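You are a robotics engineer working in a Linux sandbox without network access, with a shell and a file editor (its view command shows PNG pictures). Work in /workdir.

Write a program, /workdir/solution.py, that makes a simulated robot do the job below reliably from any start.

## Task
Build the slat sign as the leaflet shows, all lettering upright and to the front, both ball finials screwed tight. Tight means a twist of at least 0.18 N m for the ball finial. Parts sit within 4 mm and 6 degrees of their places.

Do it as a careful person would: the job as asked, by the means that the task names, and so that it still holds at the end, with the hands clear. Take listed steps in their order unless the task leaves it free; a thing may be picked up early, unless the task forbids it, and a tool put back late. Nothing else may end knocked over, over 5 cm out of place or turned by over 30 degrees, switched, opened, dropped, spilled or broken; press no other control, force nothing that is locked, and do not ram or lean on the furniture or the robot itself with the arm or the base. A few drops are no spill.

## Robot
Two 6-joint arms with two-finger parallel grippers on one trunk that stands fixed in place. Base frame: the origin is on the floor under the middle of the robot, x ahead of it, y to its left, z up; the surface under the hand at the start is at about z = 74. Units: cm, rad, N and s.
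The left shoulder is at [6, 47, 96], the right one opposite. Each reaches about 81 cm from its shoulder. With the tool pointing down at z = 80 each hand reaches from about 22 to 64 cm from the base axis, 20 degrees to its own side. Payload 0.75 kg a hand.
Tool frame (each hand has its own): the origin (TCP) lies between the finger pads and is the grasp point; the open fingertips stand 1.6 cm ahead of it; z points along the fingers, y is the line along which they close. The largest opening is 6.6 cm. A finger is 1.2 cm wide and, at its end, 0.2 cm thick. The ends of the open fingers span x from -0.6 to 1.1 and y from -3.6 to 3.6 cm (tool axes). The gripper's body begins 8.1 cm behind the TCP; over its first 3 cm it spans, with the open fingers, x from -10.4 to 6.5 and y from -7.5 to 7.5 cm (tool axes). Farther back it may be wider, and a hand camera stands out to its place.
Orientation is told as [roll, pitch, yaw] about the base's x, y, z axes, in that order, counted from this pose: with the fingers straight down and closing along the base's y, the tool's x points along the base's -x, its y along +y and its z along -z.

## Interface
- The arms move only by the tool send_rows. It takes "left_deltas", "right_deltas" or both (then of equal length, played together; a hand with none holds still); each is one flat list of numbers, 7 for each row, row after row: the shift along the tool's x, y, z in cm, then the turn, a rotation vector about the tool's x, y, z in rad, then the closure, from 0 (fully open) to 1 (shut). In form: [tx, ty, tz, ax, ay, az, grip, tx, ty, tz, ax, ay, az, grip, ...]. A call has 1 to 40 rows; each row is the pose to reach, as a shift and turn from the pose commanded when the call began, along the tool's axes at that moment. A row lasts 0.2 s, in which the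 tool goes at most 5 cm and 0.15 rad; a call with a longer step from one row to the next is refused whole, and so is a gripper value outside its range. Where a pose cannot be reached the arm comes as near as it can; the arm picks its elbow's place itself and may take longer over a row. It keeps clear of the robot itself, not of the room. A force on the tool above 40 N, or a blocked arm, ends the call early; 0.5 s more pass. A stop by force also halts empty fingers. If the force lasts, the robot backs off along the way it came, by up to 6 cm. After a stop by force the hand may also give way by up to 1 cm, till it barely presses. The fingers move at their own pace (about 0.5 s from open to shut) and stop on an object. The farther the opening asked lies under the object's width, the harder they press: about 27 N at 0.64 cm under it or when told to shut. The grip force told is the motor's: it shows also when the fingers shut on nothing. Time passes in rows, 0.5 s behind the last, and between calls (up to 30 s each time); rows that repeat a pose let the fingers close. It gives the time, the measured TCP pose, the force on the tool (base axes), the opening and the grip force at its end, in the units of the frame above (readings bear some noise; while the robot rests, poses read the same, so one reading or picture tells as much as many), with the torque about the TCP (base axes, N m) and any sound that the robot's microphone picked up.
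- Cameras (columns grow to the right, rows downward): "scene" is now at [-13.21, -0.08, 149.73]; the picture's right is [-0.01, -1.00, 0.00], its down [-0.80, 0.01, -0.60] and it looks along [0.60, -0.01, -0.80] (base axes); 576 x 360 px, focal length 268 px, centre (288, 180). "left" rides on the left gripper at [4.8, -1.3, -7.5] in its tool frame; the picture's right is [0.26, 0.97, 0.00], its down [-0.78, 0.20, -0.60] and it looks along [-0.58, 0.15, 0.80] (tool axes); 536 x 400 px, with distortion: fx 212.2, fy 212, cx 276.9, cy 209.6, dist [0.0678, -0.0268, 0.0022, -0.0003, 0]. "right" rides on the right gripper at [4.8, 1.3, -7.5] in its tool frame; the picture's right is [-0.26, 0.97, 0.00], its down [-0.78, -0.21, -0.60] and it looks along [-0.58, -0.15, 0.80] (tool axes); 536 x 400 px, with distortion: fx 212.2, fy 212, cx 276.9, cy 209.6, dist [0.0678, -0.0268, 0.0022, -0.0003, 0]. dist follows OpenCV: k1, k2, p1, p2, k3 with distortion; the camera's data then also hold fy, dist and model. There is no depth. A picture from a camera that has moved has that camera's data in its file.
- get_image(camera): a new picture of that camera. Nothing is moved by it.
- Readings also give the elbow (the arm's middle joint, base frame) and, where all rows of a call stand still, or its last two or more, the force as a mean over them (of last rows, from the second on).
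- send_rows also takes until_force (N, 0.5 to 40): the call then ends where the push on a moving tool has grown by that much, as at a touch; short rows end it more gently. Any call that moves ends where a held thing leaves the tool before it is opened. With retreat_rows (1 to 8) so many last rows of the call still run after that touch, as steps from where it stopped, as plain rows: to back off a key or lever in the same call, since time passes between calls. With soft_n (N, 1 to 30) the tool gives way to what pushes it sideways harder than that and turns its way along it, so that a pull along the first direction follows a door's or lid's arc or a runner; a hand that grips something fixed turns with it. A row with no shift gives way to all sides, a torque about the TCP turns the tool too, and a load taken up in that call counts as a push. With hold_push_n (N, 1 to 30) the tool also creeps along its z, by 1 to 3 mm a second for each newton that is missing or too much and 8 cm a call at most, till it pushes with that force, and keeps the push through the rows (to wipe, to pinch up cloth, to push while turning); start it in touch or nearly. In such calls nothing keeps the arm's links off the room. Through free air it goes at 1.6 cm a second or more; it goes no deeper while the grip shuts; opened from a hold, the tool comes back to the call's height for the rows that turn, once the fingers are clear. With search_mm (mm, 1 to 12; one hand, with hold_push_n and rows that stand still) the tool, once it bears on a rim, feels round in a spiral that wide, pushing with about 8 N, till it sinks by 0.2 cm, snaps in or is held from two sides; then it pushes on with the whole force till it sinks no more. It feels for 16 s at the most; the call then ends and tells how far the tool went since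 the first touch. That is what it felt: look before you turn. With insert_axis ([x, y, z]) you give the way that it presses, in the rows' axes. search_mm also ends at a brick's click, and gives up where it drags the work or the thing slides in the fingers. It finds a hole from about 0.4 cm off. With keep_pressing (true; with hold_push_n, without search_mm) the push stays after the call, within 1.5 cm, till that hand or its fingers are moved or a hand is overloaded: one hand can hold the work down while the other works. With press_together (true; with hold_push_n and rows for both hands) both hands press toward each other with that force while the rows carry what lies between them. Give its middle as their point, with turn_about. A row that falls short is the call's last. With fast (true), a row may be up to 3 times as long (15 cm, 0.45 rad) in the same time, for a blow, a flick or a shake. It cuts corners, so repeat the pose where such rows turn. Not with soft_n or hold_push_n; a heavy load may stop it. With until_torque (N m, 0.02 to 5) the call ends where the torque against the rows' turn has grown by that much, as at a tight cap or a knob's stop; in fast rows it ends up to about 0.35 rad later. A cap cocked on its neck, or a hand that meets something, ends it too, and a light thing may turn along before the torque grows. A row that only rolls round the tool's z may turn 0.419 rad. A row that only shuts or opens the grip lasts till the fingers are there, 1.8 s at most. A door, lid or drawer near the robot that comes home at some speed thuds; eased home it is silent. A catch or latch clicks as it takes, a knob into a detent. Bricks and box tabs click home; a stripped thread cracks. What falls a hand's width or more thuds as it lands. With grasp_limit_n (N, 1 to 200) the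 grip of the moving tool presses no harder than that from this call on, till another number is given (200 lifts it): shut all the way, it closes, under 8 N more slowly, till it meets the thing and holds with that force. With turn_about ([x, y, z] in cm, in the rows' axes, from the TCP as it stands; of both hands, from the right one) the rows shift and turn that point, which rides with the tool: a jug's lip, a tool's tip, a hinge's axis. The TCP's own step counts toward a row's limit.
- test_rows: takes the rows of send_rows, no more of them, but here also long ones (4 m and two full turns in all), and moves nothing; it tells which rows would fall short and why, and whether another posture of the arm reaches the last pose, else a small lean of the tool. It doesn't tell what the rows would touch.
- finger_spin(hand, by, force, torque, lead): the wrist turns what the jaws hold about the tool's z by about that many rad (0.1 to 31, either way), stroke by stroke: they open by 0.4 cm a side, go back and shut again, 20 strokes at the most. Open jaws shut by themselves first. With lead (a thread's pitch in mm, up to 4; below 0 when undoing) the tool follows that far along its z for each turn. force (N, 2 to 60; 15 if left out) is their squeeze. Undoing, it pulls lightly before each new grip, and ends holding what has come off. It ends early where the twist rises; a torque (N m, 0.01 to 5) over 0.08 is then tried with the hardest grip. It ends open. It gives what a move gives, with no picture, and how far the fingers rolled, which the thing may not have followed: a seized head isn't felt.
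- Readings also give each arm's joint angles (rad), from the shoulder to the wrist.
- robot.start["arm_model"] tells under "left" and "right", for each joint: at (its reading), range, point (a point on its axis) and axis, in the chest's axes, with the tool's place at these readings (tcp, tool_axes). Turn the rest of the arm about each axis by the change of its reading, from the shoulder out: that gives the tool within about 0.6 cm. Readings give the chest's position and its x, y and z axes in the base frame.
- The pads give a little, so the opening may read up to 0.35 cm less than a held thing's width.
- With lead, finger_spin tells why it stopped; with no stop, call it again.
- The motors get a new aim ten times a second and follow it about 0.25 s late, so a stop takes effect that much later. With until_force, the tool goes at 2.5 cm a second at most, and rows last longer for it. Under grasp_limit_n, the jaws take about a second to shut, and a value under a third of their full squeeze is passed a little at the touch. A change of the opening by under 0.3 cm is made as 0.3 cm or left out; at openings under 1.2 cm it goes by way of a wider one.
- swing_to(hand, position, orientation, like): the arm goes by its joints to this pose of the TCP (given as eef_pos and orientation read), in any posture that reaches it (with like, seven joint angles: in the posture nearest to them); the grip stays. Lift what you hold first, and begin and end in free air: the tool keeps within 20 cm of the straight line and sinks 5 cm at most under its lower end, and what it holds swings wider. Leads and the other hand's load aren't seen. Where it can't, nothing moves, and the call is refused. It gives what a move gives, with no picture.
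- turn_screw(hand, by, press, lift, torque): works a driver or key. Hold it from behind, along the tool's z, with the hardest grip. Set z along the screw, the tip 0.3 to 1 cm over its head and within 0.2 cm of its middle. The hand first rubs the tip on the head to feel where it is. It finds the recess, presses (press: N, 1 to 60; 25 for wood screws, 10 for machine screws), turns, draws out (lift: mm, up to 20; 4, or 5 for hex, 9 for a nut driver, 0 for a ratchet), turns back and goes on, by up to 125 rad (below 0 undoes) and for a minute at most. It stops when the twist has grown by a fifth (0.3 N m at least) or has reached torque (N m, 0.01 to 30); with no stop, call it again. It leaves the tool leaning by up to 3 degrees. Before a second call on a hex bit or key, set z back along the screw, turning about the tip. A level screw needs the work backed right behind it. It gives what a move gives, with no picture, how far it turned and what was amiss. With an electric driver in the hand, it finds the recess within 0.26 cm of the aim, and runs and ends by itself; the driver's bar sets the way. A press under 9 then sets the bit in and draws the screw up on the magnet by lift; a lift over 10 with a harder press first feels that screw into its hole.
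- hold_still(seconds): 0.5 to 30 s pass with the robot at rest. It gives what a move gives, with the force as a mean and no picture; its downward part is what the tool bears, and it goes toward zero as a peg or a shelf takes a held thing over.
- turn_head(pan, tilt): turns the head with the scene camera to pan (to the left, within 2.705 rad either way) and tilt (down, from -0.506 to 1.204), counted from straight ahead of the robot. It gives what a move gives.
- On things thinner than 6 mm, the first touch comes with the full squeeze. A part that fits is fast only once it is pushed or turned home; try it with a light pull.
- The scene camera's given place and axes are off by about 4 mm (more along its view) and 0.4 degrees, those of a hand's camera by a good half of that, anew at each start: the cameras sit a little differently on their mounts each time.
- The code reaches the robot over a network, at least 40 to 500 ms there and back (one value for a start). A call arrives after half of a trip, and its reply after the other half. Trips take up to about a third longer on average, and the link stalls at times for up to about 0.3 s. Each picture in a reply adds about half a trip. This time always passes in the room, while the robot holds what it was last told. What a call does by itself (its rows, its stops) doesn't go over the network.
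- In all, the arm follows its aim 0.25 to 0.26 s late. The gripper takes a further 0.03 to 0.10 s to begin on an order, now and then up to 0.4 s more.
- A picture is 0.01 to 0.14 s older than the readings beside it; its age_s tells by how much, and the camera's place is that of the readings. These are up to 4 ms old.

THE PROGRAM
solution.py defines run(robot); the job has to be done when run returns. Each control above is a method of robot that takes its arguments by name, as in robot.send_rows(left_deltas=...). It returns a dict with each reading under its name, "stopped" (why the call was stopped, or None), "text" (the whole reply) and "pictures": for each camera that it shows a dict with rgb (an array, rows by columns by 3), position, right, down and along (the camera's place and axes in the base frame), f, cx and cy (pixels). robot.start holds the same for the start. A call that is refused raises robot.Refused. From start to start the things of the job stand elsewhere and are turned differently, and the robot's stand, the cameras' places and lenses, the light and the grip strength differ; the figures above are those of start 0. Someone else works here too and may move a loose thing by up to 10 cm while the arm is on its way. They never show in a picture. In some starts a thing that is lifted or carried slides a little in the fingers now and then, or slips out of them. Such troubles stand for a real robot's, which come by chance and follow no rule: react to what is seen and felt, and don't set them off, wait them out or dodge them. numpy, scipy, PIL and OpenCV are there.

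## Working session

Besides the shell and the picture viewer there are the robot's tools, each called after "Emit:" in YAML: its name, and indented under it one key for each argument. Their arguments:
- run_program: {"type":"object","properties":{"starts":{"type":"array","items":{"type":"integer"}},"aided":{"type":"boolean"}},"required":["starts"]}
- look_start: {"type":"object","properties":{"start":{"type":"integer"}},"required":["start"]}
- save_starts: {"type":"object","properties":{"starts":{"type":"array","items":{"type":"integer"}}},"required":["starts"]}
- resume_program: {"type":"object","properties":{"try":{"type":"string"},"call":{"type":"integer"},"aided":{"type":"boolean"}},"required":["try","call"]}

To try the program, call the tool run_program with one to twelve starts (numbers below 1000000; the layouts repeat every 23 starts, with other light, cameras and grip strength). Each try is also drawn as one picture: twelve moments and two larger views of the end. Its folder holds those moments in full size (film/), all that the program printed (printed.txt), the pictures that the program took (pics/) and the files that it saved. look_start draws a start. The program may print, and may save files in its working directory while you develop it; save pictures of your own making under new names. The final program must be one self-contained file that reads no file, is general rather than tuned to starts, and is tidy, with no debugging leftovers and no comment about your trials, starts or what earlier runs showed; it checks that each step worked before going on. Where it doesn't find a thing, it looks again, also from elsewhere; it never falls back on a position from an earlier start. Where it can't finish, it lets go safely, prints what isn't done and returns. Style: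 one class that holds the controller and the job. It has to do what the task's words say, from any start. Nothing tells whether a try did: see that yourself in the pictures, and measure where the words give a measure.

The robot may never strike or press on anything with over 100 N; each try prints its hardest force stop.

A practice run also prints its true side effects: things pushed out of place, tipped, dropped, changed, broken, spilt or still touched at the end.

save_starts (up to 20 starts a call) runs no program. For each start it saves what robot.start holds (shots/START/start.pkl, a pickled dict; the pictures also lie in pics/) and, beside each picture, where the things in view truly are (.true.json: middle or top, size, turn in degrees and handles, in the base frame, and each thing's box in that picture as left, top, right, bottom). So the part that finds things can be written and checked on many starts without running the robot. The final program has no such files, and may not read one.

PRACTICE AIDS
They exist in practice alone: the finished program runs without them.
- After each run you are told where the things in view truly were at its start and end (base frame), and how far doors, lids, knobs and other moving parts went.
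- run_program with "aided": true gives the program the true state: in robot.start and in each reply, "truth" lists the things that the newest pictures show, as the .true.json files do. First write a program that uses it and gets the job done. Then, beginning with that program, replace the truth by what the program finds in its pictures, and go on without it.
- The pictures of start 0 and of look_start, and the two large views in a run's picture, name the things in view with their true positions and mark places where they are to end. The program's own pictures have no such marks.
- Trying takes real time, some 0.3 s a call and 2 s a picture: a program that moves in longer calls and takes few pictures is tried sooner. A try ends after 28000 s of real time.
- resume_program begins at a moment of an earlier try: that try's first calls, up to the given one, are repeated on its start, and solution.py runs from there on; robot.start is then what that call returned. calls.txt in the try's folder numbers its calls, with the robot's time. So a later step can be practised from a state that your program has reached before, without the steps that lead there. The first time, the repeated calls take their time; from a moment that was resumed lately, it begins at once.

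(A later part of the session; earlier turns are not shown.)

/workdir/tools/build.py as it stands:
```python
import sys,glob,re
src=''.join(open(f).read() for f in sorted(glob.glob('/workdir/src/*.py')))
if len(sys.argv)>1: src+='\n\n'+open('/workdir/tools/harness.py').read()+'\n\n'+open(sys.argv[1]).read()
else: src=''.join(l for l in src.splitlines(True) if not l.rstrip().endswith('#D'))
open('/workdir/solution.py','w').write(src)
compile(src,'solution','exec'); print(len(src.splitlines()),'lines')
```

```bash
cd /workdir && cat src/55_find.py src/57_handle.py
```

```text
    # ------------------------------------------------------------------------- finding things

    def free_arms(self):
        return [arm for arm in self.arms if not arm.held]

    def nearest(self, arms, place):
        return min(arms, key=lambda arm: length(arm.base.world[:3, 3] - place))

    def lookouts(self, stray):
        """Yields views of the whole work: the head's, then a few from each free hand."""
        yield self.picture()
        for arm in self.free_arms():
            strays = stray * self.random.uniform(-1, 1, (len(LOOKOUTS), 5)) * (4, 6, 1, 20, 5)
            for x, y, z, heading, lean in LOOKOUTS + strays:
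                tool = shift(x, y * arm.side, z) @ leaning(heading * arm.side * DEG, lean * DEG)
                if self.travel(arm, self.posture(arm, tool)):
                    yield self.picture(arm)
            self.park(arm)

    def survey(self):
        """Finds the kit from the head, then learns each arm's errors from what its camera sees."""
        for arm in self.arms:
            self.observe(arm.view, arm.fingers)
        for arm in self.arms:
            self.anchor(arm, inv(arm.shoulder) @ pose((24, 52 * arm.side, 107), DOWN))
        self.read(self.robot.turn_head(pan=0, tilt=0.85))
        things = [self.spacer_rack, self.slat_rack, self.foot, self.post_rack, self.star_rack,
                  self.leaflet, self.rail, *self.finials]
        for stray in (0, 1, 1.5):
            for view in self.lookouts(stray):
                if view.camera is self.scene or self.observe(view, self.parts):
                    self.take_stock(view, things)
            missing = [thing.name for thing in things if not thing.known]
            missing += [f"colour of each {parts[0].name}" for parts in (self.slats, self.stars)
                        if len(parts[0].colour) > 1]
            if not missing:
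                self.surroundings.shape = surroundings_shape(self.slat_rack.world[1, 3] + 11)
                return
        raise RuntimeError(f"the {', the '.join(missing)} could not be found")

    def take_stock(self, view, things):
        """Searches a view for what is missing. From afar, other things can pass for a finial."""
        for finial in self.finials:
            finial.known = finial.known and self.colour_match(view, finial) > 0.7
        for thing in things:
            if not thing.known:
                self.find(view, thing)
        if self.foot.known:
            self.read_label(view)
        for rack, parts, colours in ((self.slat_rack, self.slats, SLATS),
                                     (self.star_rack, self.stars, STARS)):
            if rack.known and len(parts[0].colour) > 1:
                self.name_colours(view, parts, colours)

    def views_round(self, place, distances=(22, 29)):
        """Yields views of a place from the nearest free hand, twice, and from the head."""
        heading, lean, spin, distance = grid(np.arange(0, 360, 30) * DEG, [0, 0.25, 0.5, 0.75],
                                             np.arange(4) * np.pi / 2, distances)
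        eyes = pose(place) @ leaning(heading, lean, spin) @ shift(z=-distance) @ turn(Y, 20 * DEG)
        arm = self.nearest(self.free_arms(), place)
        self.park(arm.other)
        postures = self.posture(arm, eyes @ pose(-arm.lens[:3, 3]))
        for _ in range(2):
            costs = 8 * lean + 0.1 * distance + 5 * self.random.random(len(lean))
            if any(self.travel(arm, postures[i])
                   for i in self.choose(arm, postures[:, None], costs, 2, 3, count=4)):
                self.grip(arm, OPEN)
                yield self.picture(arm)
        self.park(arm)
        yield self.picture()

    def kin(self, part):
        """The parts that stand on the same thing as this one."""
        return [other for other in self.parts if lineage(other)[-1] is lineage(part)[-1]]

    def colour_match(self, view, part):
        """How much of a part's place has its colour; 1 if there is nothing to go by."""
        points = [point * (1, 0, 1) - 0.25 * Z for point, _, weight in part.probes if weight > 0]
        tints = self.tints_at(view, part, points) if part.colour else None
        if tints is not None and likeness(tints, part.colour[0]).mean() < 0.7: print('   colour', part.name, likeness(tints, part.colour[0]).mean(), np.median(tints, 0)) #D
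        return 1 if tints is None else likeness(tints, part.colour[0]).mean()

    def shows(self, view, part, least=0.42):
        """Tells whether a view shows a part in its place, by its edges and its colour."""
        return (among(part, self.observe(view, self.kin(part), least=least))
                and self.colour_match(view, part) > 0.3)

    def spot(self, part):
        """Looks for a part in its place, and round there; tells whether it was found."""
        place = apply(part.world, part.shape.middle)
        if among(self.foot, lineage(part.parent)):
            if any(self.shows(view, part, 0.5) for view in self.views_round(place)):
                return True
        for view in self.views_round(place):
            in_stock = part.parent and (len(self.kin(part)) > 1 or not part.home)
            if in_stock and not self.observe(view, self.kin(part)):
                self.find(view, lineage(part)[-1], 12)
            if self.shows(view, part, 0.5) or self.find(view, part, 12, part is not self.foot):
                if part.world[2, 2] < 0.95:
                    place = apply(part.world, part.shape.middle)
                    self.find(next(self.views_round(place, (17, 23))), part, 3, True)
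                return True
        return False

    def seek(self, part):
        """Makes sure where a part is. If it is not near its last place, it is sought all over."""
        finds = (self.find(view, part, None, part is not self.foot) for view in self.lookouts(1))
        require(self.spot(part) or any(found and self.spot(part) for found in finds),
                f"the {part.name} is lost")
        print('#', self.robot.n(), 'sought', part.name, twist(part.world), part.parent and part.parent.name) #D

    # ------------------------------------------------------------------------ taking the parts

    def hover(self, arm, tool, distance):
        """Goes to about this far behind a tool pose."""
        inward = unit((arm.base.world - tool)[:3, 3] * (1, 1, 0))
        draw, rise = grid([0, 2, 4, 7], [0, 3, -2])
        tools = pose(np.outer(draw, inward) + np.outer(rise, Z)) @ tool @ shift(z=-distance)
        postures = self.posture(arm, tools)
        return any(self.travel(arm, postures[i]) for i in self.choose(
            arm, postures[:, None], draw + np.abs(rise), 0.3, count=3, ignore=[self.surroundings]))

    def come_near(self, arm, part, tool, opening):
        """Nears a part in two stages, and checks at each that it is still there."""
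        self.part = part
        self.park(arm.other)
        self.grip(arm, opening)
        self.unsettle(lineage(part)[-1], 0.5 * NUDGE)
        for distance in (11, 4.5):
            require(self.hover(arm, tool(), distance), f"there is no way to the {part.name}")
            seen = self.shows(self.picture(arm), part)
            print('#', self.robot.n(), 'near' if seen else 'NOT SEEN', part.name, distance, self.shares) #D
            require(seen, f"the {part.name} is not where it was")

    def placings(self, arm, part, ways, opening, seats, costs, rises, **options):
        """The cheapest of these seats and ways of holding at which a hand can set a part down.

        It returns {cost: (seat, way)}. The costs come as a row for each seat. Of very many
        pairs, only a sample is tried.
        """
        pairs = self.random.permutation(costs.size)[:30000]
        seat, way = np.divmod(pairs, len(ways))
        tools = seats[seat, None] @ ways[way]
        ups = shift(z=np.outer((rises + np.zeros(len(seats)))[seat], [0.15, 0.4, 0.7, 1]))
        paths = self.posture(arm, np.concatenate([tools, ups @ tools[:, 2:]], 1))
        best = self.choose(arm, paths, costs.ravel()[pairs], enough=0.6, width=opening,
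                           ignore=[part, self.surroundings, *arm.other.body], **options)
        return {cost + 1e-9 * i: (seat[i], way[i]) for i, cost in best.items()}

    def plan(self, parts, seats, costs, rises, need=0.1):
        """The best (arm, part, hold, seat) to take one of these parts to a seat, or None.

        If there is no other way, the fingers may brush what lies beside the part.
        """
        options = {}
        for arm, part in itertools.product(self.arms, parts):
            for holds in part.holds:
                tools, opening = part.world @ holds.taken, holds.opening[0]
                tools = np.concatenate([tools, shift(z=holds.lift[0]) @ tools[:, 2:]], 1)
                takes = self.choose(
                    arm, self.posture(arm, tools), holds.cost, need, enough=0.3, count=200,
                    width=opening, ignore=[self.surroundings, *arm.other.body])
                if takes:
                    holds, totals = some(holds, [*takes]), np.add.outer(costs, [*takes.values()])
                    for cost, (seat, way) in self.placings(
                            arm, part, holds.held, opening, seats, totals, rises).items():
                        options[cost] = arm, part, some(holds, way), seats[seat]
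        if not options:
            return self.plan(parts, seats, costs, rises, -0.35) if need > 0 else None
        arm, part, hold, _ = options[min(options)]; self.cost = min(options); print('plan', part.name, arm.name, twist(hold.taken[2] @ pose(TIP)), min(options)) #D
        return options[min(options)]

    def seats_in_reach(self, arm, seats, costs, rises):
        """The best few of these seats for a held part, as it now lies in the hand."""
        part, hold = arm.held, arm.hold
        ways = hold.held @ inv(hold.held[2]) @ inv(part.world) @ arm.hand.world
        best = self.placings(arm, part, ways[None], hold.opening, seats, costs, rises,
                             need=-0.25, stretch=0.04, count=6)
        return [seat for seat, _ in best.values()]

    def close_on(self, arm, part, hold):
        """Goes the last bit to a part and grips it."""
        _, before, grasp = part.world @ hold.taken
        self.settle(arm, arm.hand, before, [TIP], 0.1)
        for _ in range(2):
            tip = apply(arm.hand.world, TIP)
            if length(self.slide(arm, apply(grasp, TIP) - tip, tip)) < 0.15:
                break
        arm.hold = hold
        self.grip(arm, 0)
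        print('take', part.name, arm.name, 'short', apply(grasp, TIP) - apply(arm.hand.world, TIP), 'width', arm.width, self.reply[arm.name + '_grasp_force']) #D
        require(abs(arm.width + 0.15 - hold.width) < 0.4, f"the fingers missed the {part.name}")

    def take(self, arm, part, hold):
        """Grips a part and lifts it till it is seen to be clear of its place."""
        def lowest():
            return apply(part.world, part.shape.points)[:, 2].min()

        self.come_near(arm, part, lambda: part.world @ hold.taken[2], hold.opening)
        self.close_on(arm, part, hold)
        level, part.home = lowest() + hold.lift, (part.parent, part.rest)
        pads = hold.held[2] @ hold.pads
        off = twist(inv(part.world @ pads) @ arm.hand.world @ hold.pads) * (1, 0, 1, 0, 1, 0)
        self.put(arm.grasp, hold.pads, SLIP + hold.roll, arm.hand)
        self.put(part, inv(pads @ untwist(off)), 0, arm.grasp)
        arm.held = part
        for _ in range(3):
            if lowest() < level - 1:
                self.slide(arm, (level - lowest()) * Z, pace=0.8)
                self.look(arm, [part])
                print('#', self.robot.n(), 'held', arm.width, twist(arm.grasp.rest), self.shares) #D

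    def let_go(self, arm):
        """Opens the fingers and draws them off what they hold."""
        hold, arm.hold, arm.held = arm.hold, None, None
        self.grip(arm, hold.opening)
        self.slide(arm, arm.hand.world[:3, :3] @ (inv(hold.held[2]) @ hold.held[0])[:3, 3], pace=1)

    def draw_out(self, arm):
        """Raises a held part till it is clear, tilted if need be. If it cannot, it lets go."""
        part, (tilt, rise) = arm.held, grid([0, 0.15, -0.15, 0.3, -0.3], np.arange(25.0))
        tools = shift(z=rise) @ part.world @ turn(Y, tilt) @ inv(part.world) @ arm.hand.world
        best = self.choose(arm, self.posture(arm, tools)[:, None], rise + 40 * np.abs(tilt), 0.2,
                           stretch=0.04, ignore=[self.surroundings, *arm.other.body])
        if best:
            self.steer(arm, tools[min(best)])
        else:
            self.put(part, part.world, 0)
            part.known = False
            self.let_go(arm)

    def flaws(self, part, arms, places):
        """How far a part at these places is in the foot's way, or beyond these arms' easy reach."""
        points = apply(places, part.shape.balls[:, :3])
        spans = np.min([length((points.mean(1) - arm.base.world[:3, 3])[:, :2]) for arm in arms], 0)
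        return (np.maximum(22 - np.abs(points[..., 1] - SITE[1]).min(1), 0)
                + np.maximum(points[..., 0].max(1) - 46, 0) + np.maximum(spans - 50, 0)), spans

    def berths(self, part, arms, stances, need=1.8, worst=np.inf):
        """The free places on the table for a part in these stances, and their costs."""
        x, y, yaw = grid(np.arange(24, 50, 2.0), np.arange(-44, 42, 2.0), np.arange(12) * np.pi / 6)
        seats = np.concatenate(upright(x, y, TABLE, yaw) @ stances[:, None])
        room = gaps(apply(seats, part.shape.balls[:, :3]), self.obstacles(part)).min(1)
        flaws, spans = self.flaws(part, arms, seats)
        good = (room > need) & (flaws < worst)
        costs = 5 * flaws + 0.2 * spans * (flaws > 0) + 0.2 * np.maximum(32 - seats[:, 0, 3], 0)
        return seats[good], (costs - room.clip(max=6) - 3 * room.clip(max=3.2))[good]

    def set_down(self, arm, seats, costs):
        """Sets a held part down at one of these places."""
        part = arm.held
        grasp = inv(part.world) @ arm.hand.world
        reached = (seats[k] for k in self.seats_in_reach(arm, seats, costs, 3)
                   if self.travel(arm, self.posture(arm, shift(z=4) @ seats[k] @ grasp)))
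        seat = next(reached, None)
        require(seat is not None, f"there is no way to set the {part.name} down")
        self.look(arm, [part])
        self.settle(arm, part, shift(z=1) @ seat, [0 * Z], 0.4)
        self.slide(arm, ((seat - part.world)[2, 3] - 0.1) * Z, free=False)
        self.lay(part, part.world, 0.2)
        self.let_go(arm)
        print('set', part.name, xyt(seat), xyt(part.world)) #D
        require(self.shows(self.picture(arm), part), f"the {part.name} did not stay put")

    def move(self, part, seats, costs):
        """Takes a part to one of these places on the table."""
        self.part, plan = part, self.plan([part], seats, costs, 3)
        require(plan, f"no hand can take the {part.name}")
        self.take(*plan[:3])
        self.set_down(plan[0], seats, costs)

    def set_aside(self, part, arms):
        """Stands a part out of the foot's way, where one of these arms reaches it well.

        If no hand can take it all the way, it goes in stages.
        """
        self.empty_hands()
        for _ in range(6):
            worst = self.flaws(part, arms, part.world[None])[0] - 2
            seats, costs = self.berths(part, arms, part.stances[:1], 3.2, worst)
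            if not len(seats):
                return
            self.move(part, seats, costs)

    def empty_hands(self):
        """Puts down what the hands hold, in whatever stance they can, if need be on one end."""
        for arm, pitch in itertools.product(self.arms, (0, 0.4, -0.4, 0.8, -0.8)):
            if arm.held:
                rests = stances(arm.held.shape, turn(Y, pitch) @ arm.held.stances[:3])
                seats, costs = self.berths(arm.held, [arm], np.r_[rests, shift(z=1.2) @ rests])
                costs = costs + 20 * (seats[:, 2, 3] - seats[:, 2, 2])
                if self.seats_in_reach(arm, seats, costs, 3):
                    self.set_down(arm, seats, costs)
        require(len(self.free_arms()) == 2, "there is no place to put a part down")

    def clear_way(self):
        """Sets the rail aside, and each finial on the side of the arm that is to screw it on."""
        self.finials.sort(key=lambda part: -part.world[1, 3])
        self.persist(self.set_aside, self.rail, self.arms)
        self.persist(self.set_aside, self.finials[1], [self.right])
        self.persist(self.set_aside, self.finials[0], [self.left])
```

```bash
cd /workdir && cat src/60_haul.py src/70_job.py; cat tmp/full.py
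```

```text
    # ----------------------------------------------------------------------- hauling the foot

    def chart(self):
        """Works out what it costs to haul the foot to the site, from each place by each hole."""
        counts = 35, 33, 49
        places = CHART_CORNER + CHART_CELL * np.stack(grid(*map(np.arange, counts)), 1)
        frames = upright(*places.T[:2], TABLE, places[:, 2])
        others = self.obstacles(self.foot)
        floor = np.stack(grid(np.arange(0, 90, 0.5), np.arange(-45, 45, 0.5), TABLE + 1.3), 1)
        free = np.minimum(gaps(floor, others), gaps(floor - Z, others)).reshape(180, 180)
        free -= 0.5 * distance_transform_edt(free < 0)
        rim = np.stack(grid(np.linspace(-11.5, 11.5, 13), np.linspace(-4.25, 4.25, 5), 0), 1)
        rim = rim[(np.abs(rim[:, 0]) > 11) | (np.abs(rim[:, 1]) > 4)]
        cells = (2 * apply(frames, rim) + 90 * Y).T[:2]
        room = map_coordinates(free, cells, order=1, mode="nearest")
        crowding = 3 * np.maximum(2 - room.min(0).reshape(counts), 0) ** 2.5
        holes = apply(frames, np.outer([-1, 1], POST_X * X))
        spans = np.min([length((holes - arm.base.world[:3, 3])[..., :2]).T
                        for arm in self.free_arms()], 0)
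        tolls = 1 + crowding + 0.3 * np.maximum(spans - 64, 0).reshape(2, *counts) ** 2
        values = [np.minimum(unrest(places).reshape(counts) + crowding, 500)] * 2
        for k in [0, 1] * 45:
            ends, risks = hauled(places[:, None], 2 * k - 1, HAULS[:12])
            onward = (charted(tolls[k] + values[k], ends) + risks).min(1).reshape(counts)
            values[k] = np.minimum(values[k], onward)
            values[1 - k] = np.minimum(values[1 - k], values[k] + tolls[k] + 4)
        return SimpleNamespace(crowding=crowding, tolls=tolls, values=values)

    def next_haul(self, chart, pinned, slack):
        """The hole to draw next and the places that the foot is to pass, or None if it may stay."""
        start = np.r_[self.foot.world[:2, 3], yaw_of(self.foot.world)][None]
        steps = np.stack(grid(HAULS[:-1], HAULS, HAULS))
        least, best = (unrest(start) + charted(chart.crowding, start))[0] - slack, None
        for k, hole in enumerate((-1, 1)):
            places, costs = [start], (hole != pinned) * (charted(chart.tolls[k], start) + 4)
            for step in steps:
                ends, risks = hauled(places[-1], hole, step)
                costs = costs + (charted(chart.tolls[k], ends) + risks - 0.3) * np.abs(step) / 3
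                places.append(ends)
            costs += np.minimum(charted(chart.values[k], ends),
                                unrest(ends) + charted(chart.crowding, ends))
            costs += 0.3 * np.abs(np.diff(steps, axis=0)).sum(0) / 3
            if costs.min() < least:
                x, y, yaw = np.array([at[costs.argmin()] for at in places[1:3]]).T
                least, best = costs.min(), (hole, upright(x, y, TABLE, yaw))
        return best

    def pin(self, arm, foot, hole, spin):
        """The tool's poses with its shut fingertips in a hole of the foot, corner to corner."""
        tips = (foot @ shift(hole * POST_X, 0, FOOT_HEIGHT - 0.55))[..., :3, 3]
        out = (tips - arm.base.world[:3, 3]) * (1, 1, 0)
        lean = np.arcsin(np.clip((length(out) - 56) / 22, 0, 0.8))
        return (pose(tips, rot(np.cross(unit(out), Z) * lean[..., None]))
                @ leaning(yaw_of(foot) + spin, 0) @ pose(0.15 * X - TIP))

    def hook(self, hole, way):
        """Sets shut fingertips into a hole of the foot; returns the arm and its spin."""
        foot, spins, options = self.foot, (np.arange(4) + 0.5) * np.pi / 2, {}
        for arm in self.free_arms():
            tools = self.pin(arm, np.array([foot.world, *way]), hole, spins[:, None])
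            paths = self.posture(arm, np.concatenate([shift(z=1.2) @ tools[:, :1], tools], 1))
            costs = 8 * paths[:, -1, 1] + np.abs(paths[:, -1, 5])
            for i, cost in self.choose(arm, paths, costs, enough=0.3, width=0, ignore=[
                    foot, *arm.other.body]).items():
                options[cost] = arm, spins[i]
        require(options, "no hand reaches the foot")
        arm, spin = options[min(options)]
        self.come_near(arm, foot, lambda: self.pin(arm, foot.world, hole, spin), OPEN)
        self.grip(arm, 0)
        for x, y in (0, 0), (0.25, 0), (0.1, 0.25), (0.1, -0.25), (-0.25, 0), (0.45, 0):
            goal = self.pin(arm, foot.world, hole, spin) @ shift(x, y)
            self.settle(arm, arm.hand, shift(z=1) @ goal, [TIP], 0.08)
            self.slide(arm, -Z, free=False)
            self.press(arm, -PIN_PRESS * Z)
            if self.look(arm, [foot]) and self.is_hooked(arm, hole):
                print('hooked', x, y) #D
                return arm, spin
            self.unhook(arm)
        raise RuntimeError("the fingertips did not get into the foot")

    def is_hooked(self, arm, hole):
        tip = apply(inv(self.foot.world) @ arm.hand.world, TIP) - (hole * POST_X, 0, FOOT_HEIGHT)
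        return length(tip[:2]) < 0.8 and tip[2] < -0.05

    def unhook(self, arm):
        self.press(arm, 0 * Z)
        self.slide(arm, 3 * Z, pace=1)

    def haul_foot(self):
        """The foot is too wide to grip. It is drawn to the site by its holes, one at a time."""
        foot, chart, hooked, pinned, friction = self.foot, self.chart(), None, 0, 10.0
        for count in range(45):
            hole, way = self.next_haul(chart, pinned if hooked else 0, 2 + 0.3 * count) or (0, None)
            if hooked:
                arm, spin = hooked
                path = hole == pinned and self.posture(arm, self.pin(arm, way, hole, spin))
                if hole != pinned or not self.choose(arm, path[None], 0, -0.3, stretch=0.03,
                                                     ignore=[foot]):
                    hooked = self.unhook(arm)
            if not hole:
                return
            if not hooked:
                hooked, pinned = self.hook(hole, way), hole
                continue
            start, goal = apply(np.array([foot.world, way[-1]]), [hole * POST_X * X])[:, 0]
            press = PIN_PRESS - np.clip(self.reply[arm.name + "_ft_force"][2] - 12, 0, 10)
            self.follow(arm, path, 0.7, friction * unit(goal - start) - press * Z)
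            step = (apply(arm.hand.world, TIP) - start) * (1, 1, 0)
            friction = np.clip(friction + 3 * (goal - start - step) @ unit(goal - start), 3, 20)
            place = np.r_[foot.world[:2, 3], yaw_of(foot.world)]
            for _ in range(4):
                place, _ = hauled(place, hole, (step[0] + 1j * step[1]) / 4)
            self.lay(foot, upright(*place[:2], TABLE, place[2]), 0.7)
            print('haul', hole, arm.name, goal - start, step, friction, xyt(foot.world)) #D
            if not (self.look(arm, [foot]) and self.is_hooked(arm, hole)):
                hooked = self.unhook(arm)
                self.seek(foot)
            print('   ', xyt(foot.world), apply(inv(self.foot.world) @ arm.hand.world, TIP), self.reply[arm.name + '_ft_force']) #D
        raise RuntimeError("the foot did not get to the site")

    # ---------------------------------------------------------------------- fitting the parts

    def doubt_after_look(self, arm, part, joint):
        """The variance that an arm's picture would leave in how a part lies to its supports."""
        nodes = [part, *joint.supports]
        motions = np.array([self.motion(node) for node in nodes]) - self.motion(arm.camera)
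        misses = np.concatenate([
            np.c_[np.eye(3), np.cross(place, np.eye(3))] * [[1], [1], [0.5]]
            @ (motions[0] - motions[1 + np.argmin([gaps(place, [node]) for node in nodes[1:]])])
            for place in apply(part.world, joint.points)])
        marks, rows = marks_of(arm.view, nodes, self.blockers()), np.zeros((0, len(self.cov)))
        if len(marks.owner):
            rows = np.einsum("nk,nka,nam->nm", marks.normals * np.sqrt(marks.trust)[:, None],
                             trace(arm.view, marks)[1], motions[marks.owner], optimize=True)
        across = misses @ self.cov @ rows.T
        return np.trace(misses @ self.cov @ misses.T - across @ np.linalg.solve(
            np.eye(len(rows)) + rows @ self.cov @ rows.T, across.T))

    def vantages(self, arm, part, joint):
        """Postures for an arm, sorted by how well they show a part, also once it has entered."""
        holder, stops, goal = arm.other, [arm.other.q], part.world
        if holder.held:
            goal = shift(z=joint.path[-1][2]) @ self.entry(joint)
            stops.append(self.posture(holder, goal @ inv(part.world) @ holder.hand.world))
        places = apply((part.world + goal) / 2, joint.points)
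        aim, heading, lean, spin, distance = grid(
            np.arange(len(places) + 1), np.arange(0, 360, 20) * DEG, np.arange(40, 90, 15) * DEG,
            np.arange(4) * np.pi / 2, [14, 18, 23])
        targets = np.r_[places, [places.mean(0)]][aim]
        eyes = pose(targets) @ leaning(heading, lean, spin) @ shift(z=-distance)
        postures = self.posture(arm, eyes @ turn(Y, 12 * DEG) @ pose(-arm.lens[:3, 3]))
        costs = (0.1 * distance + 0.5 * np.abs(postures[:, [3, 5]]).sum(1)
                 + 3 * self.random.random(len(aim))
                 + np.maximum(10 - gaps(eyes[:, :3, 3], [part, *joint.supports]), 0))
        options = list(self.choose(arm, postures[:, None], costs, need=1.2, enough=2, count=30))
        postures = postures[options]
        q, cov, doubts = arm.q, self.cov.copy(), np.zeros(len(postures))
        for node in (arm.hand, holder.hand):
            self.loosen(node, WOBBLE)
        for holder.q, (k, arm.q) in itertools.product(stops, enumerate(postures)):
            self.refresh()
            crowded = self.clearance(arm, arm.q)[0] < 0.5
            doubts[k] += self.doubt_after_look(arm, part, joint) + crowded
        arm.q, holder.q, self.cov = q, stops[0], cov
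        self.refresh()
        if options: print('vantage', np.sqrt(np.sort(doubts)[[0, len(doubts) // 2]] / len(places) / len(stops)) * 10, [round(v[options[np.argmin(doubts)]]) for v in (aim, heading / DEG, lean / DEG, spin / DEG, distance)]) #D
        return postures[np.argsort(doubts)]

    def misses(self, part, joint, frame):
        """How far the points of a part that count lie from their places at a frame, in its axes."""
        return apply(inv(frame) @ part.world, joint.points) - joint.points

    def watch(self, arm, part, joint):
        """Looks at a part and its supports; tells whether they show as expected."""
        for post in self.posts:
            if among(post, joint.supports):
                self.loosen(post, [0, 0, 0, 0.002, 0.002, 0])
        seen = self.look(arm, [part, *joint.supports])
        print('#', self.robot.n(), 'seen', len(seen), self.misses(part, joint, joint.seat() @ joint.way).round(2).tolist(), doubt(self, part, joint.supports[0])[:3] * 10, self.shares) #D
        return among(part, seen) and len(seen) > 1

    def rounds(self, arm, part, joint):
        """Takes an arm to a few of the best vantages in turn."""
        best = self.vantages(arm, part, joint)[:12]
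        return itertools.islice((q for q in best if self.travel(arm, q)), 4)

    def entry(self, joint, tilted=False):
        """The pose at which a part begins to go in; a strip goes in tilted, with one end first."""
        entry = pose(joint.dither) @ joint.seat() @ shift(z=joint.depth) @ joint.way
        return entry @ joint.flip @ joint.tilt @ joint.flip if tilted else entry

    def lies_well(self, arm):
        """Tells whether a held part has not turned much between the pads."""
        return abs(twist(arm.grasp.rest)[4]) < 0.4

    def seats_of(self, joint):
        """The poses in which a part may be let go, their costs, and the way down to each."""
        drops = joint.ways[:, 2, 3]
        return joint.seat() @ joint.ways, 3 * drops, joint.rise - drops

    def choose_way(self, arm, joint):
        """Settles which way round a held part goes in, and from how high it is let go."""
        seats = self.lies_well(arm) and self.seats_in_reach(arm, *self.seats_of(joint))
        if not seats:
            self.empty_hands()
        require(seats, "a part lay askew in the hand")
        way = joint.ways[seats[0]]
        joint.way, joint.drop = pose(axes=way[:3, :3]), way[2, 3]

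    def carry(self, arm, part, joint):
        """Carries a part to over its entry, with a look at how it lies in the hand."""
        self.park(arm.other)
        self.choose_way(arm, joint)
        joint.flip = flips = turn(Z, [0, np.pi])
        tools = self.entry(joint, True) @ inv(part.world) @ arm.hand.world
        best = self.posture(arm, shift(z=joint.over) @ tools)[:, 2].argmax()
        joint.flip = flips[best]
        goals = self.posture(arm, shift(z=joint.over + np.array([3.5, 2.2, 1.2])) @ tools[best])
        require(any(self.travel(arm, goal) for goal in goals),
                f"there is no way to place the {part.name}")
        self.loosen(arm.grasp, SLIP)
        self.unsettle(self.foot, 0.5 * NUDGE)
        self.watch(arm, part, joint)

    def line_up(self, arm, part, joint):
        """Brings a part over its entry while the other hand watches; returns its miss, if seen."""
        def over():
            return shift(z=joint.over) @ self.entry(joint, True)

        if not any(self.watch(arm.other, part, joint) for _ in self.rounds(arm.other, part, joint)):
            return None
        for _ in range(4):
            require(self.lies_well(arm), f"the {part.name} turned in the hand")
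            self.settle(arm, part, over(), joint.points, 0.7 * joint.play, 0.015)
            self.watch(arm, part, joint)
            if not self.watch(arm.other, part, joint):
                return None
            miss = length(self.misses(part, joint, over())[:, :2]).max()
            if miss < joint.play:
                break
        return miss

    def thread(self, arm, part, joint):
        """Moves a part along the path into its place; returns how much too high it stays.

        The path sways to spread the posts, and the more so if they lean toward each other.
        """
        tops = [apply(post.world, POST_HEIGHT * Z) for post in self.posts]
        narrow = np.clip(POST_X - length(tops[1] - tops[0]) / 2, 0, 0.3)
        start = apply(self.entry(joint, True), joint.points).mean(0)
        axes = (self.entry(joint) @ joint.flip)[:3, :3]
        for point in joint.path:
            goal = start + axes @ (point + narrow * (point[0] > 0) * X)
            for _ in range(1 if point is joint.path[-1] else 3):
                middle = apply(part.world, joint.points).mean(0)
                short = self.slide(arm, goal - middle, middle, 0.25, free=False)
                print('   path', short, self.reply[arm.name + '_ft_force']) #D
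                if length(short * (1, 1, 0.4)) < 0.14:
                    break
        return -short[2]
< truncated lines 262-270 >
...      print('pull', fit and (fit.shares, apply(untwist(fit.errors[self.rail.slot]), end)), self.reply[arm.name + '_ft_force']) #D
        if not fit or apply(untwist(fit.errors[self.rail.slot]), end)[2] < 0.22:
            return False
        self.slide(arm, -0.7 * Z, free=False)
        return True

    def enter(self, arm, part, joint):
        """Starts a part into its place. Tight fits are first seen from two sides.

        After two misses, the aim wanders round the place in a spiral.
        """
        self.grip(arm.other, OPEN)
        unseen, part.home = 0, (joint.parent, inv(joint.parent.world) @ joint.seat() @ joint.way)
        for attempt in range(12):
            spread = np.clip(0.05 * (joint.tries - 1), 0, 0.15)
            joint.dither = spread * rot(2.4 * joint.tries * Z)[0]
            miss = self.line_up(arm, part, joint)
            unseen = unseen + 1 if miss is None else 0
            require(unseen < 2, f"the {part.name} and its place do not show")
            if unseen or miss > 3 * joint.play or (attempt == 0 and joint.play < 0.07):
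                continue
            short = self.thread(arm, part, joint)
            self.loosen(arm.grasp, SLIP)
            seen = self.watch(arm.other, part, joint)
            misses = self.misses(part, joint, self.entry(joint))
            print('in', attempt, -misses[:, 2]) #D
            if (seen and short < 0.6 and -misses[:, 2].max() > min(0.4, 0.7 * joint.depth)
                    and length(misses[:, :2]).max() < 0.6):
                return
            if among(part, self.finials) and self.has_caught(arm, part):
                return
            joint.tries += 1
            depth = max(-self.misses(part, joint, self.entry(joint))[:, 2].min(), 0)
            self.slide(arm, (depth + joint.over + 0.3 - 0.3 * joint.path[-1][2]) * Z, free=False)
        raise RuntimeError(f"the {part.name} does not go in")

    def seat(self, arm, part, joint):
        """Lowers a part that has entered, pushes it home or lets it slide there, and checks it."""
        goal = joint.seat() @ joint.way @ shift(z=joint.drop)
        if joint.over > STUD:
            self.park(arm.other)
            self.steer(arm, shift(z=0.4) @ goal @ inv(part.world) @ arm.hand.world)
            require(not self.reply["stopped"], f"the {part.name} met something on its way")
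        middle = apply(part.world, joint.points).mean(0)
        self.slide(arm, (apply(goal, joint.points).mean(0) - middle) * Z, middle, 0.3, free=False)
        print('down', self.reply[arm.name + '_ft_force'], self.misses(part, joint, goal).round(2).tolist()) #D
        if joint.push:
            self.press(arm, -joint.push * Z, middle)
            print('push', self.reply[arm.name + '_ft_force'], self.misses(part, joint, goal).round(2).tolist()) #D
            self.press(arm, -2 * Z, middle)
        self.loosen(arm.grasp, SLIP)
        self.watch(arm, part, joint)
        print('home', self.misses(part, joint, goal).round(2).tolist()) #D
        require(self.misses(part, joint, goal)[:, 2].max() < min(0.65 * joint.depth, 2.5),
                f"the {part.name} stuck on its way")
        rest = inv(joint.parent.world) @ joint.seat() @ joint.way
        self.put(part, rest, joint.sigma, joint.parent)
        self.let_go(arm)
        require(any(self.shows(self.picture(arm), part) for _ in self.rounds(arm, part, joint)),
                f"the {part.name} is not in its place")
        print('after', twist(inv(joint.seat() @ joint.way) @ part.world) * np.repeat([1, 1 / DEG], 3)) #D

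    def restage(self, part, joint):
        """Moves a part, if possible to a place from which a hand can take it to its joint."""
        self.part, seat = part, None
        seats, costs = self.berths(part, self.arms, part.stances[:3])
        for count in range(400, 4000, 150):
            few = self.random.permutation(np.argsort(costs)[:count])[:80]
            plan = self.plan([part], seats[few], costs[few], 3)
            if plan:
                part.world = seat = plan[3]
                onward = self.plan([part], *self.seats_of(joint))
                self.refresh()
                if onward:
                    break
        require(seat is not None, f"no hand can take the {part.name}")
        self.move(part, seat[None], np.zeros(1))

    def mount(self, parts, joint):
        """Sets one of these parts in its place and returns it; goes on where a mishap left off."""
        for part in parts:
            if part.parent is joint.parent:
                return part
        if len(self.free_arms()) == 2:
            plan = self.plan(parts, *self.seats_of(joint))
            if not plan:
                self.restage(parts[0], joint)
                plan = self.plan(parts, *self.seats_of(joint))
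            require(plan, f"no hand can take the {parts[0].name} to its place")
            self.take(*plan[:3])
        arm, = (arm for arm in self.arms if arm.held)
        self.carry(arm, self.part, joint)
        self.enter(arm, self.part, joint)
        self.seat(arm, self.part, joint)
        return self.part

    def steady(self, arm, post):
        """Grips a post of the sign from outside."""
        holds, = post.holds
        best = self.choose(arm, self.posture(arm, post.world @ holds.held), holds.cost,
                           width=holds.opening[0])
        require(best, "no hand can hold the sign")
        hold = some(holds, *best)
        self.grip(arm, hold.opening)
        require(self.hover(arm, post.world @ hold.held[2], 5) and self.look(arm, [post, self.foot]),
                "there is no way to hold the sign")
        self.close_on(arm, post, hold)

    def regrip(self, arm, finial, bear):
        """Rolls the open fingers back, and shuts them round the axis of a finial on its stud.

        Till the thread has surely caught, the hand is to bear down on it lightly.
        """
        def miss():
            return apply(finial.world, BALL) - arm.hand.world[:3, 3]

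        self.grip(arm, 5.2)
        if length(miss()[:2]) > 0.6 and miss()[2] > -2:
            self.slide(arm, 3 * Z)
        self.roll(arm, arm.side * arm.q[5] - STROKE / 2)
        self.loosen(self.foot, [0.05, 0.05, 0, 0, 0, 0.004])
        self.loosen(finial.parent, [0, 0, 0, 0.003, 0.003, 0])
        self.loosen(finial, [0.02, 0.02, 0.1, 0.003, 0.003, 0])
        if not among(finial, self.look(arm, [finial, finial.parent, self.rail])):
            return False
        for _ in range(4):
            if length(miss() * (1, 1, 0.5)) > 0.12:
                self.slide(arm, miss())
        self.grip(arm, 0)
        if bear:
            self.send(arm, shift(z=[-0.4]) @ arm.aim)
        print('#', self.robot.n(), 'regrip', miss(), arm.width, finial.rest[2, 3] - POST_HEIGHT - RAIL_HEIGHT, self.shares) #D
        return arm.width > 2.2

    def stroke(self, arm, idle):
        """Rolls the wrist on till its range ends, the twist is ample or the grip slips.

        It returns the greatest twist over the idle torques, read while the finial ran freely.
        """
        twists, peak, left = [0.0], 0.0, STROKE
        while left > 0.2 and peak < AMPLE_TWIST:
            step = 0.3 if twists[-1] < 0.06 else 0.07
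            if step > 0.1:
                start = arm.hand.world[:3, 3]
            done = self.roll(arm, step)
            torque = -arm.hand.world[:3, 2] @ self.reply[arm.name + "_torque"]
            if step > 0.1:
                idle.append(torque)
            twists.append(torque - min(np.median(idle), MOST_IDLE))
            peak = max(peak, np.mean(twists[-2:]))
            left = min(left - step, 1.5 if peak > 0.15 else STROKE)
            if not done or twists[-1] < peak - 0.12 or length(arm.hand.world[:3, 3] - start) > 0.25:
                break
        print('   stroke', peak, np.median(idle), arm.q[5], np.array(twists[1:]) if peak > 0.07 else '', arm.hand.world[:3, 3] - start) #D
        return peak

    def screw(self, finial):
        """Turns a finial tight stroke by stroke, while the other hand holds the sign."""
        far, = (post for post in self.posts if post is not finial.parent)
        arm = self.nearest(self.arms, finial.world[:3, 3])
        self.park(arm.other)
        goal = self.posture(arm, finial.world @ pose(BALL + 4 * Z, DOWN))
        require(self.travel(arm, np.r_[goal[:5], arm.side * STROKE / 2]),
                "no hand reaches the finial from above")
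        self.steady(arm.other, far)
        idle, peaks, failures = [], [0.0], 0
        while (len(peaks) < 18 and failures < 4 and max(peaks) < AMPLE_TWIST
               and (np.array(peaks) > 0.15).sum() < 4):
            if self.regrip(arm, finial, len(peaks) < 3):
                peaks.append(self.stroke(arm, idle))
            else:
                failures += 1
        self.grip(arm, 5.2)
        self.slide(arm, 4 * Z, pace=1)
        self.let_go(arm.other)
        require(max(peaks) > TIGHT + 0.01, "a finial is not tight")

    def gate(self):
        """The frame midway between the tops of the two posts."""
        left, right = sorted((apply(post.world, POST_HEIGHT * Z) for post in self.posts),
                             key=lambda point: point @ self.foot.world[:3, 0])
        return upright(*(left + right) / 2, np.arctan2(*(right - left)[1::-1]))

    def steps(self):
        """The leaflet's steps, each as the parts that will do and the joint for one of them."""
        def joint(parent, seat, depth, points, play, sigma, over=0.4, **extra):
            return SimpleNamespace(**{
                "parent": parent, "seat": seat, "depth": depth, "points": np.array(points, float),
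                "play": play, "sigma": sigma, "supports": [parent], "ways": np.eye(4)[None],
                "over": over, "rise": depth + over + 2, "tilt": np.eye(4), "path": [-Z],
                "push": 0, "tries": 0, "dither": 0 * Z, **extra})

        foot, rail, flips = self.foot, self.rail, turn(Z, [0, np.pi])
        for x, yaw in ((-POST_X, 0), (POST_X, np.pi)):
            yield self.posts, joint(
                foot, lambda: foot.world @ upright(x, 0, FOOT_HEIGHT, yaw), TENON, [-TENON * Z],
                0.06, [0.03, 0.03, 0.05, 0.01, 0.01, 0.02], push=12)
        depth, drops = POST_HEIGHT, shift(z=np.arange(0.2, 13, 0.7))
        either_way = np.concatenate(drops[:, None] @ flips)
        for slat in self.slats:
            for parts, height, ways in ((self.spacers, SPACER_HEIGHT, either_way),
                                        ([slat], SLAT_HEIGHT, drops)):
                yield parts, joint(
                    foot, lambda: self.gate() @ shift(z=-depth), depth, [-8.4 * X, 8.4 * X], 0.12,
                    [0.1, 0.1, 0.2, 0.015, 0.015, 0.004], supports=self.posts, ways=ways,
                    over=STUD + 0.4, tilt=shift(8.4) @ turn(Y, 4 * DEG) @ shift(-8.4),
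                    path=[(0, 0, 0.6), (-0.3, 0, -0.4), (0.28, 0, -0.7), (0.25, 0, -2.1)])
                depth -= height
        yield [rail], joint(
            foot, self.gate, STUD, [-POST_X * X, POST_X * X], 0.08,
            [0.1, 0.1, 0.1, 0.01, 0.005, 0.008], supports=self.posts, ways=flips, push=8)
        for post, finial in zip(sorted(self.posts, key=lambda p: -p.world[1, 3]), self.finials):
            yield [finial], joint(
                post, lambda: post.world @ shift(z=POST_HEIGHT + STUD - 0.3), 0.3, [0 * Z], 0.06,
                [0.05, 0.05, 0.2, 0.01, 0.01, 0], supports=[post, rail], over=0.3, path=[-0.55 * Z],
                ways=turn(Z, np.arange(8) * np.pi / 4))
        for star, x in zip(self.stars, (-STAR_PITCH, 0, STAR_PITCH)):
            yield [star], joint(
                rail, lambda: self.front(rail) @ shift(x, 0, RAIL_HEIGHT), 1.1, [-1.1 * Z], 0.05,
                [0.03, 0.03, 0.1, 0.02, 0.02, 0.04], over=0.25, path=[-0.85 * Z], push=10)

    def front(self, part):
        """The frame of a part that is the same both ways round, turned to face as the foot does."""
        return part.world @ turn(Z, np.pi * (part.world[:3, 0] @ self.foot.world[:3, 0] < 0))

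    def build(self, parts, joint):
        """Does one step of the leaflet."""
        if not self.built and not self.children(self.foot):
            self.haul_foot()
            save(self, 'haul'); print('foot', xyt(self.foot.world)) #D
        part = self.mount([part for part in parts if not among(part, self.built)], joint)
        if among(part, self.finials):
            save(self, f'on{len(self.built)}') #D
            self.screw(part)
        self.built.append(part)
        save(self, f'{len(self.built)}') #D

    def draw_back(self):
        for arm in self.free_arms():
            if arm.hold:
                self.let_go(arm)
        for arm in self.arms:
            if arm.held:
                self.draw_out(arm)
        for arm in self.arms + self.arms[:1]:
            if self.park(arm):
                self.anchor(arm, arm.aim)

    def recover(self):
        """Draws the hands back after a mishap, and makes sure of the foot and the part in work."""
        self.draw_back()
        for part in self.built:
            self.loosen(part, [0.05, 0.05, 0, 0.008, 0.008, 0])
        if self.part is not self.foot and not any(arm.held for arm in self.arms):
            self.seek(self.part)
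        if not self.built or any(arm.held for arm in self.arms):
            self.seek(self.foot)

    def persist(self, step, *arguments):
        """Runs a step, and after a mishap runs it again, a few times."""
        for attempt in range(6):
            self.stops = 0
            try:
                if attempt:
                    self.recover()
                return step(*arguments)
            except (RuntimeError, self.robot.Refused) as error:
                trouble = str(error)
                print('#', self.robot.n(), 'TROUBLE', trouble); save(self, f'trouble{self.robot.n()}') #D
        raise RuntimeError(trouble)

    def assemble(self):
        done = len(self.built) #D
        for parts, joint in self.steps():
            if (done := done - 1) >= 0: continue #D
            self.persist(self.build, parts, joint)

    def work(self):
        try:
            self.survey()
            save(self, 'survey') #D
            self.clear_way()
            save(self, 'clear') #D
            self.assemble()
            print("The sign is built.")
        except Exception as error:
            print(traceback.format_exc()) #D
            save(self, 'fail') #D
            left = [part.name for part in self.parts[1:] if not among(part, self.built)]
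            print(f"The sign is not finished: {error}. Still to be done: {', '.join(left)}.")
        for step in (self.draw_back, self.empty_hands, self.draw_back):
            try:
                step()
            except Exception as error:
                print(f"On leaving the work: {error}.")


def run(robot):
    SignBuilder(robot).work()
def main(robot):
    b=SignBuilder(robot); trace_views(b); b.work()
    builtins.print('built',len(b.built))
```

```bash
cd /workdir && cat tmp/sv2.py; cat tools/harness.py | head -120; ls -la runs/059_start140 runs/059_start146 | grep -v "v[0-9]*.jpg" | head -60; ls runs/*/log.pkl 2>/dev/null | tail -30; awk 'length>100 && !/#D$/' src/*.py
```

```text
import sys; sys.path.insert(0,'/workdir/tmp')
from sv import *
import lib
lib.print=lambda *a,**k:None
for run in sys.argv[1:]:
    try: b=replay(run)
    except Exception as e: builtins.print(run,'FAIL',repr(e)); continue
    ref=load(run,'survey'); d=[]
    for n in 'foot rail post_rack slat_rack spacer_rack star_rack leaflet'.split(): d.append(length((getattr(b,n).world-getattr(ref,n).world)[:2,3]))
    for f in b.finials: d.append(min(length((f.world-g.world)[:2,3]) for g in ref.finials))
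    builtins.print(run,np.array(d).round(1),[(n[1][0],n[2],n[4] and (round(float(n[4][1][0]),2),int(n[4][2][0]))) for n in b.notes if n[0]=='finial'],'gap',np.array([gaps(p.world[:3,3],[b.leaflet]) for p in b.finials+[b.rail]]),flush=True)
import pickle, time, traceback, os, glob, resource
np.set_printoptions(precision=2, suppress=True, linewidth=200)
import builtins
def print(*a):
    with open('dbg.txt','a') as f: builtins.print(*[round(float(x),3) if isinstance(x,(float,np.floating)) else x for x in a],file=f)
class Recorder:
    def __init__(s, robot):
        s.robot=robot; s.start=robot.start; s.Refused=robot.Refused; s.log=[('start',{},robot.start)]; s.truth={}; s.base=0
    def __getattr__(s, name):
        f=getattr(s.robot,name)
        def call(**kw):
            try: r=f(**kw)
            except s.Refused as e:
                s.log.append((name,kw,'REFUSED '+str(e))); print('#',s.n(),name,'REFUSED',e); raise
            c=dict(r)
            if r.get('pictures'): c['pictures']={k:{**p,'rgb':cv2.imencode('.png',np.asarray(p['rgb']))[1]} for k,p in r['pictures'].items()}
            s.log.append((name,kw,c))
            if r.get('truth'): s.truth=r['truth']
            if r.get('stopped'): print('#',s.n(),name,'STOPPED',r['stopped'])
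            extra=[l for l in r.get('text','').split('\n') if l and 'allow a turn' not in l and not l.startswith(('clock','left_','right_','chest','head pan','taken','stops so far','stopped in'))]
            if extra: print('#',s.n(),name,' | '.join(extra)[:400])
            return r
        return call
    def n(s): return s.base+len(s.log)-1
def state(b):
    d={k:v for k,v in b.__dict__.items() if k not in('robot','view','reply') and not callable(v)}
    for a in b.arms: a.view.light=a.view.rgb=a.view.image=a.view.oriented=a.view.tints=None
    return d
def save(b,tag):
    pickle.dump((b.robot.n(),state(b)),open(f'cp_{tag}.pkl','wb')); print('== checkpoint',tag,'call',b.robot.n(),'cpu',round(time.process_time()),'MB',resource.getrusage(0).ru_maxrss//1024)
def load(robot,run,tag):
    n,d=pickle.load(open(f'/workdir/runs/{run}/cp_{tag}.pkl','rb'))
    b=SignBuilder(SimpleNamespace(start=pickle.load(open('/workdir/shots/0/start.pkl','rb'))))
    views=[a.view for a in b.arms]; fresh=b.nodes; b.__dict__.update(d); b.robot=robot; robot.base=n
    for a,v in zip(b.arms,views):
        if a.view is None: a.view=v; v.camera=a.camera
    for old,new in zip(b.nodes,fresh):
        if old.name=="other kits": old.shape=surroundings_shape(b.slat_rack.world[1,3]+11); continue
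        old.shape=new.shape; old.probes=new.probes; old.colour=old.colour or new.colour
        for k,v in new.__dict__.items():
            if k in('holds','stances') or not hasattr(old,k): setattr(old,k,v)
    b.racks=[b.post_rack,b.slat_rack,b.spacer_rack,b.star_rack]
    if 'part' not in d: b.part=b.foot
    for a in b.arms: a.hold=getattr(a,'hold',None)
    return b
def trace_views(b):
    """Saves an overlay of each hand picture after the fit."""
    inner=b.observe
    def observe(view,nodes,search=True,**kw):
        out=inner(view,nodes,search,**kw); s=2
        im=cv2.resize(view.rgb[:,:,::-1].astype(np.uint8),None,fx=s,fy=s,interpolation=cv2.INTER_CUBIC)
        nodes=[n for n in nodes if len(n.shape.edges) and among(n,b.things())]
        m=marks_of(view,nodes,b.blockers()) if nodes else None
        if m is not None and len(m.owner):
            for p,o in zip(trace(view,m)[0],m.owner): cv2.circle(im,tuple((((p+.5)*s-.5)*16).astype(int)),6,(255,255,0) if among(nodes[o],out) else (255,0,255),-1,cv2.LINE_AA,4)
        cv2.imwrite(f'v{b.robot.n():04d}.jpg',im,[cv2.IMWRITE_JPEG_QUALITY,88])
        return out
    b.observe=observe
def run(robot):
    r=robot if getattr(robot,'replay',False) is True else Recorder(robot); t0=time.process_time()
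    try: main(r)
    except Exception: print(traceback.format_exc()[-1200:]); builtins.print(traceback.format_exc()[-200:])
    finally:
        print('calls',r.n(),'cpu',round(time.process_time()-t0))
        if r is not robot: pickle.dump(r.log,open('log.pkl','wb'))
def tru(robot,name,k=0):
    t=[t for t in robot.truth if t['name']==name] if robot.truth else []
    return (t[k]['centre'],t[k].get('yaw')) if len(t)>k else None
def xyt(T): return np.r_[T[:3,3],yaw_of(T)/DEG]
def upto(b,n):
    inner=b.steps
    b.steps=lambda: itertools.islice(inner(),n)
    b.assemble()
def doubt(self, node, seen_from=None):
    rows = np.linalg.solve(screws(node.world), self.motion(node) - self.motion(seen_from))
    return np.sqrt(np.abs(np.diag(rows @ self.cov @ rows.T)))
runs/059_start140:
total 127720
drwxr-xr-x   2 agent agent     4096 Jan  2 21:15 .
drwxr-xr-x 171 agent agent     4096 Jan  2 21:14 ..
-rw-r--r--   1 agent agent     7976 Jan  1  1970 calls.txt
-rw-r--r--   1 agent agent  8677811 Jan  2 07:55 cp_1.pkl
-rw-r--r--   1 agent agent  8677630 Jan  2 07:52 cp_clear.pkl
-rw-r--r--   1 agent agent  8680734 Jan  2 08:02 cp_fail.pkl
-rw-r--r--   1 agent agent  8680571 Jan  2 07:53 cp_haul.pkl
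-rw-r--r--   1 agent agent  8680313 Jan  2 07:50 cp_survey.pkl
-rw-r--r--   1 agent agent  8680747 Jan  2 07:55 cp_trouble244.pkl
-rw-r--r--   1 agent agent  8680733 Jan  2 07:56 cp_trouble260.pkl
-rw-r--r--   1 agent agent  8680736 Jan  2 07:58 cp_trouble292.pkl
-rw-r--r--   1 agent agent  8680735 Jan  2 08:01 cp_trouble336.pkl
-rw-r--r--   1 agent agent  8680734 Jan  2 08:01 cp_trouble348.pkl
-rw-r--r--   1 agent agent  8680734 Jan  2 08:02 cp_trouble360.pkl
-rw-r--r--   1 agent agent    29947 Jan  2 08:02 dbg.txt
-rw-r--r--   1 agent agent  1381941 Jan  1  1970 film.png
-rw-r--r--   1 agent agent 26157782 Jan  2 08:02 log.pkl
-rw-r--r--   1 agent agent        8 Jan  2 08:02 printed.txt
-rw-r--r--   1 agent agent   125485 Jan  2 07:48 solution.py

runs/059_start146:
total 159432
drwxr-xr-x   2 agent agent    4096 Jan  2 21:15 .
drwxr-xr-x 171 agent agent    4096 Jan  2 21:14 ..
-rw-r--r--   1 agent agent   14312 Jan  1  1970 calls.txt
-rw-r--r--   1 agent agent 8677644 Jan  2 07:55 cp_1.pkl
-rw-r--r--   1 agent agent 8677838 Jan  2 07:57 cp_2.pkl
-rw-r--r--   1 agent agent 8678031 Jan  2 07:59 cp_3.pkl
-rw-r--r--   1 agent agent 8678225 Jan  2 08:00 cp_4.pkl
-rw-r--r--   1 agent agent 8678420 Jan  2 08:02 cp_5.pkl
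-rw-r--r--   1 agent agent 8678613 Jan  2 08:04 cp_6.pkl
-rw-r--r--   1 agent agent 8678806 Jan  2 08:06 cp_7.pkl
-rw-r--r--   1 agent agent 8677459 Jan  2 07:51 cp_clear.pkl
-rw-r--r--   1 agent agent 8678733 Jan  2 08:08 cp_fail.pkl
-rw-r--r--   1 agent agent 8680401 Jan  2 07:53 cp_haul.pkl
-rw-r--r--   1 agent agent 8680360 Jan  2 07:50 cp_survey.pkl
-rw-r--r--   1 agent agent 8678735 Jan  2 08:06 cp_trouble551.pkl
-rw-r--r--   1 agent agent 8678733 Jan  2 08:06 cp_trouble569.pkl
-rw-r--r--   1 agent agent 8678735 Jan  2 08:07 cp_trouble586.pkl
-rw-r--r--   1 agent agent 8678733 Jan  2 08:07 cp_trouble603.pkl
-rw-r--r--   1 agent agent 8678736 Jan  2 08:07 cp_trouble620.pkl
-rw-r--r--   1 agent agent 8678733 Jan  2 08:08 cp_trouble637.pkl
-rw-r--r--   1 agent agent   18914 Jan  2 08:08 dbg.txt
-rw-r--r--   1 agent agent 1432584 Jan  1  1970 film.png
-rw-r--r--   1 agent agent       8 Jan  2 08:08 printed.txt
-rw-r--r--   1 agent agent  125485 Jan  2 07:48 solution.py
runs/038_start1/log.pkl
runs/038_start2/log.pkl
runs/039_start1/log.pkl
runs/040_start1/log.pkl
runs/040_start11/log.pkl
runs/040_start12/log.pkl
runs/040_start14/log.pkl
runs/040_start2/log.pkl
runs/040_start5/log.pkl
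runs/040_start7/log.pkl
runs/040_start8/log.pkl
runs/040_start9/log.pkl
runs/042_start2/log.pkl
runs/043_start2/log.pkl
runs/044_start7/log.pkl
runs/047_start73/log.pkl
runs/048_start100/log.pkl
runs/049_start100/log.pkl
runs/050_start106/log.pkl
runs/051_start97/log.pkl
runs/052_start100/log.pkl
runs/053_start97/log.pkl
runs/054_start111/log.pkl
runs/055_start94/log.pkl
runs/056_start116/log.pkl
runs/056_start123/log.pkl
runs/057_start115/log.pkl
runs/058_start139/log.pkl
runs/059_start140/log.pkl
runs/059_start143/log.pkl
```

```bash
cd /workdir && python tools/build.py tmp/full.py && timeout 550 python tmp/sv2.py 058_start139 059_start140 059_start143 056_start116 2>&1 | tail -20
```

```text
2418 lines
058_start139 [ 0.   0.   0.   0.   0.   0.   0.   0.  14.9] [('s', True, (0.45, 12)), ('s', False, None), ('l', False, None), ('l', True, (0.61, 19))] gap [10. 10. 10.]
059_start140 [0. 0. 0. 0. 0. 0. 0. 0. 0.] [('s', True, (0.56, 10)), ('s', True, (0.64, 10))] gap [10. 10. 10.]
059_start143 [0. 0. 0. 0. 0. 0. 0. 0. 0.] [('s', True, (0.43, 9)), ('s', False, None), ('l', True, (0.71, 11))] gap [10. 10. 10.]
056_start116 [ 0.1 67.5  0.1  0.1  0.   0.   0.1  0.1  1.7] [('s', False, None), ('s', False, None), ('l', True, (0.68, 38)), ('l', False, None), ('l', True, (0.45, 20)), ('r', True, (0.55, 23))] gap [10. 10. 10.]
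```

```bash
cd /workdir && cp -r src old/src_060 && python tools/build.py tmp/full.py && df -h /workdir | tail -1 && du -sh runs
```

```text
2418 lines
/dev/vda        252G   19G   63G  23% /
17G	runs
```

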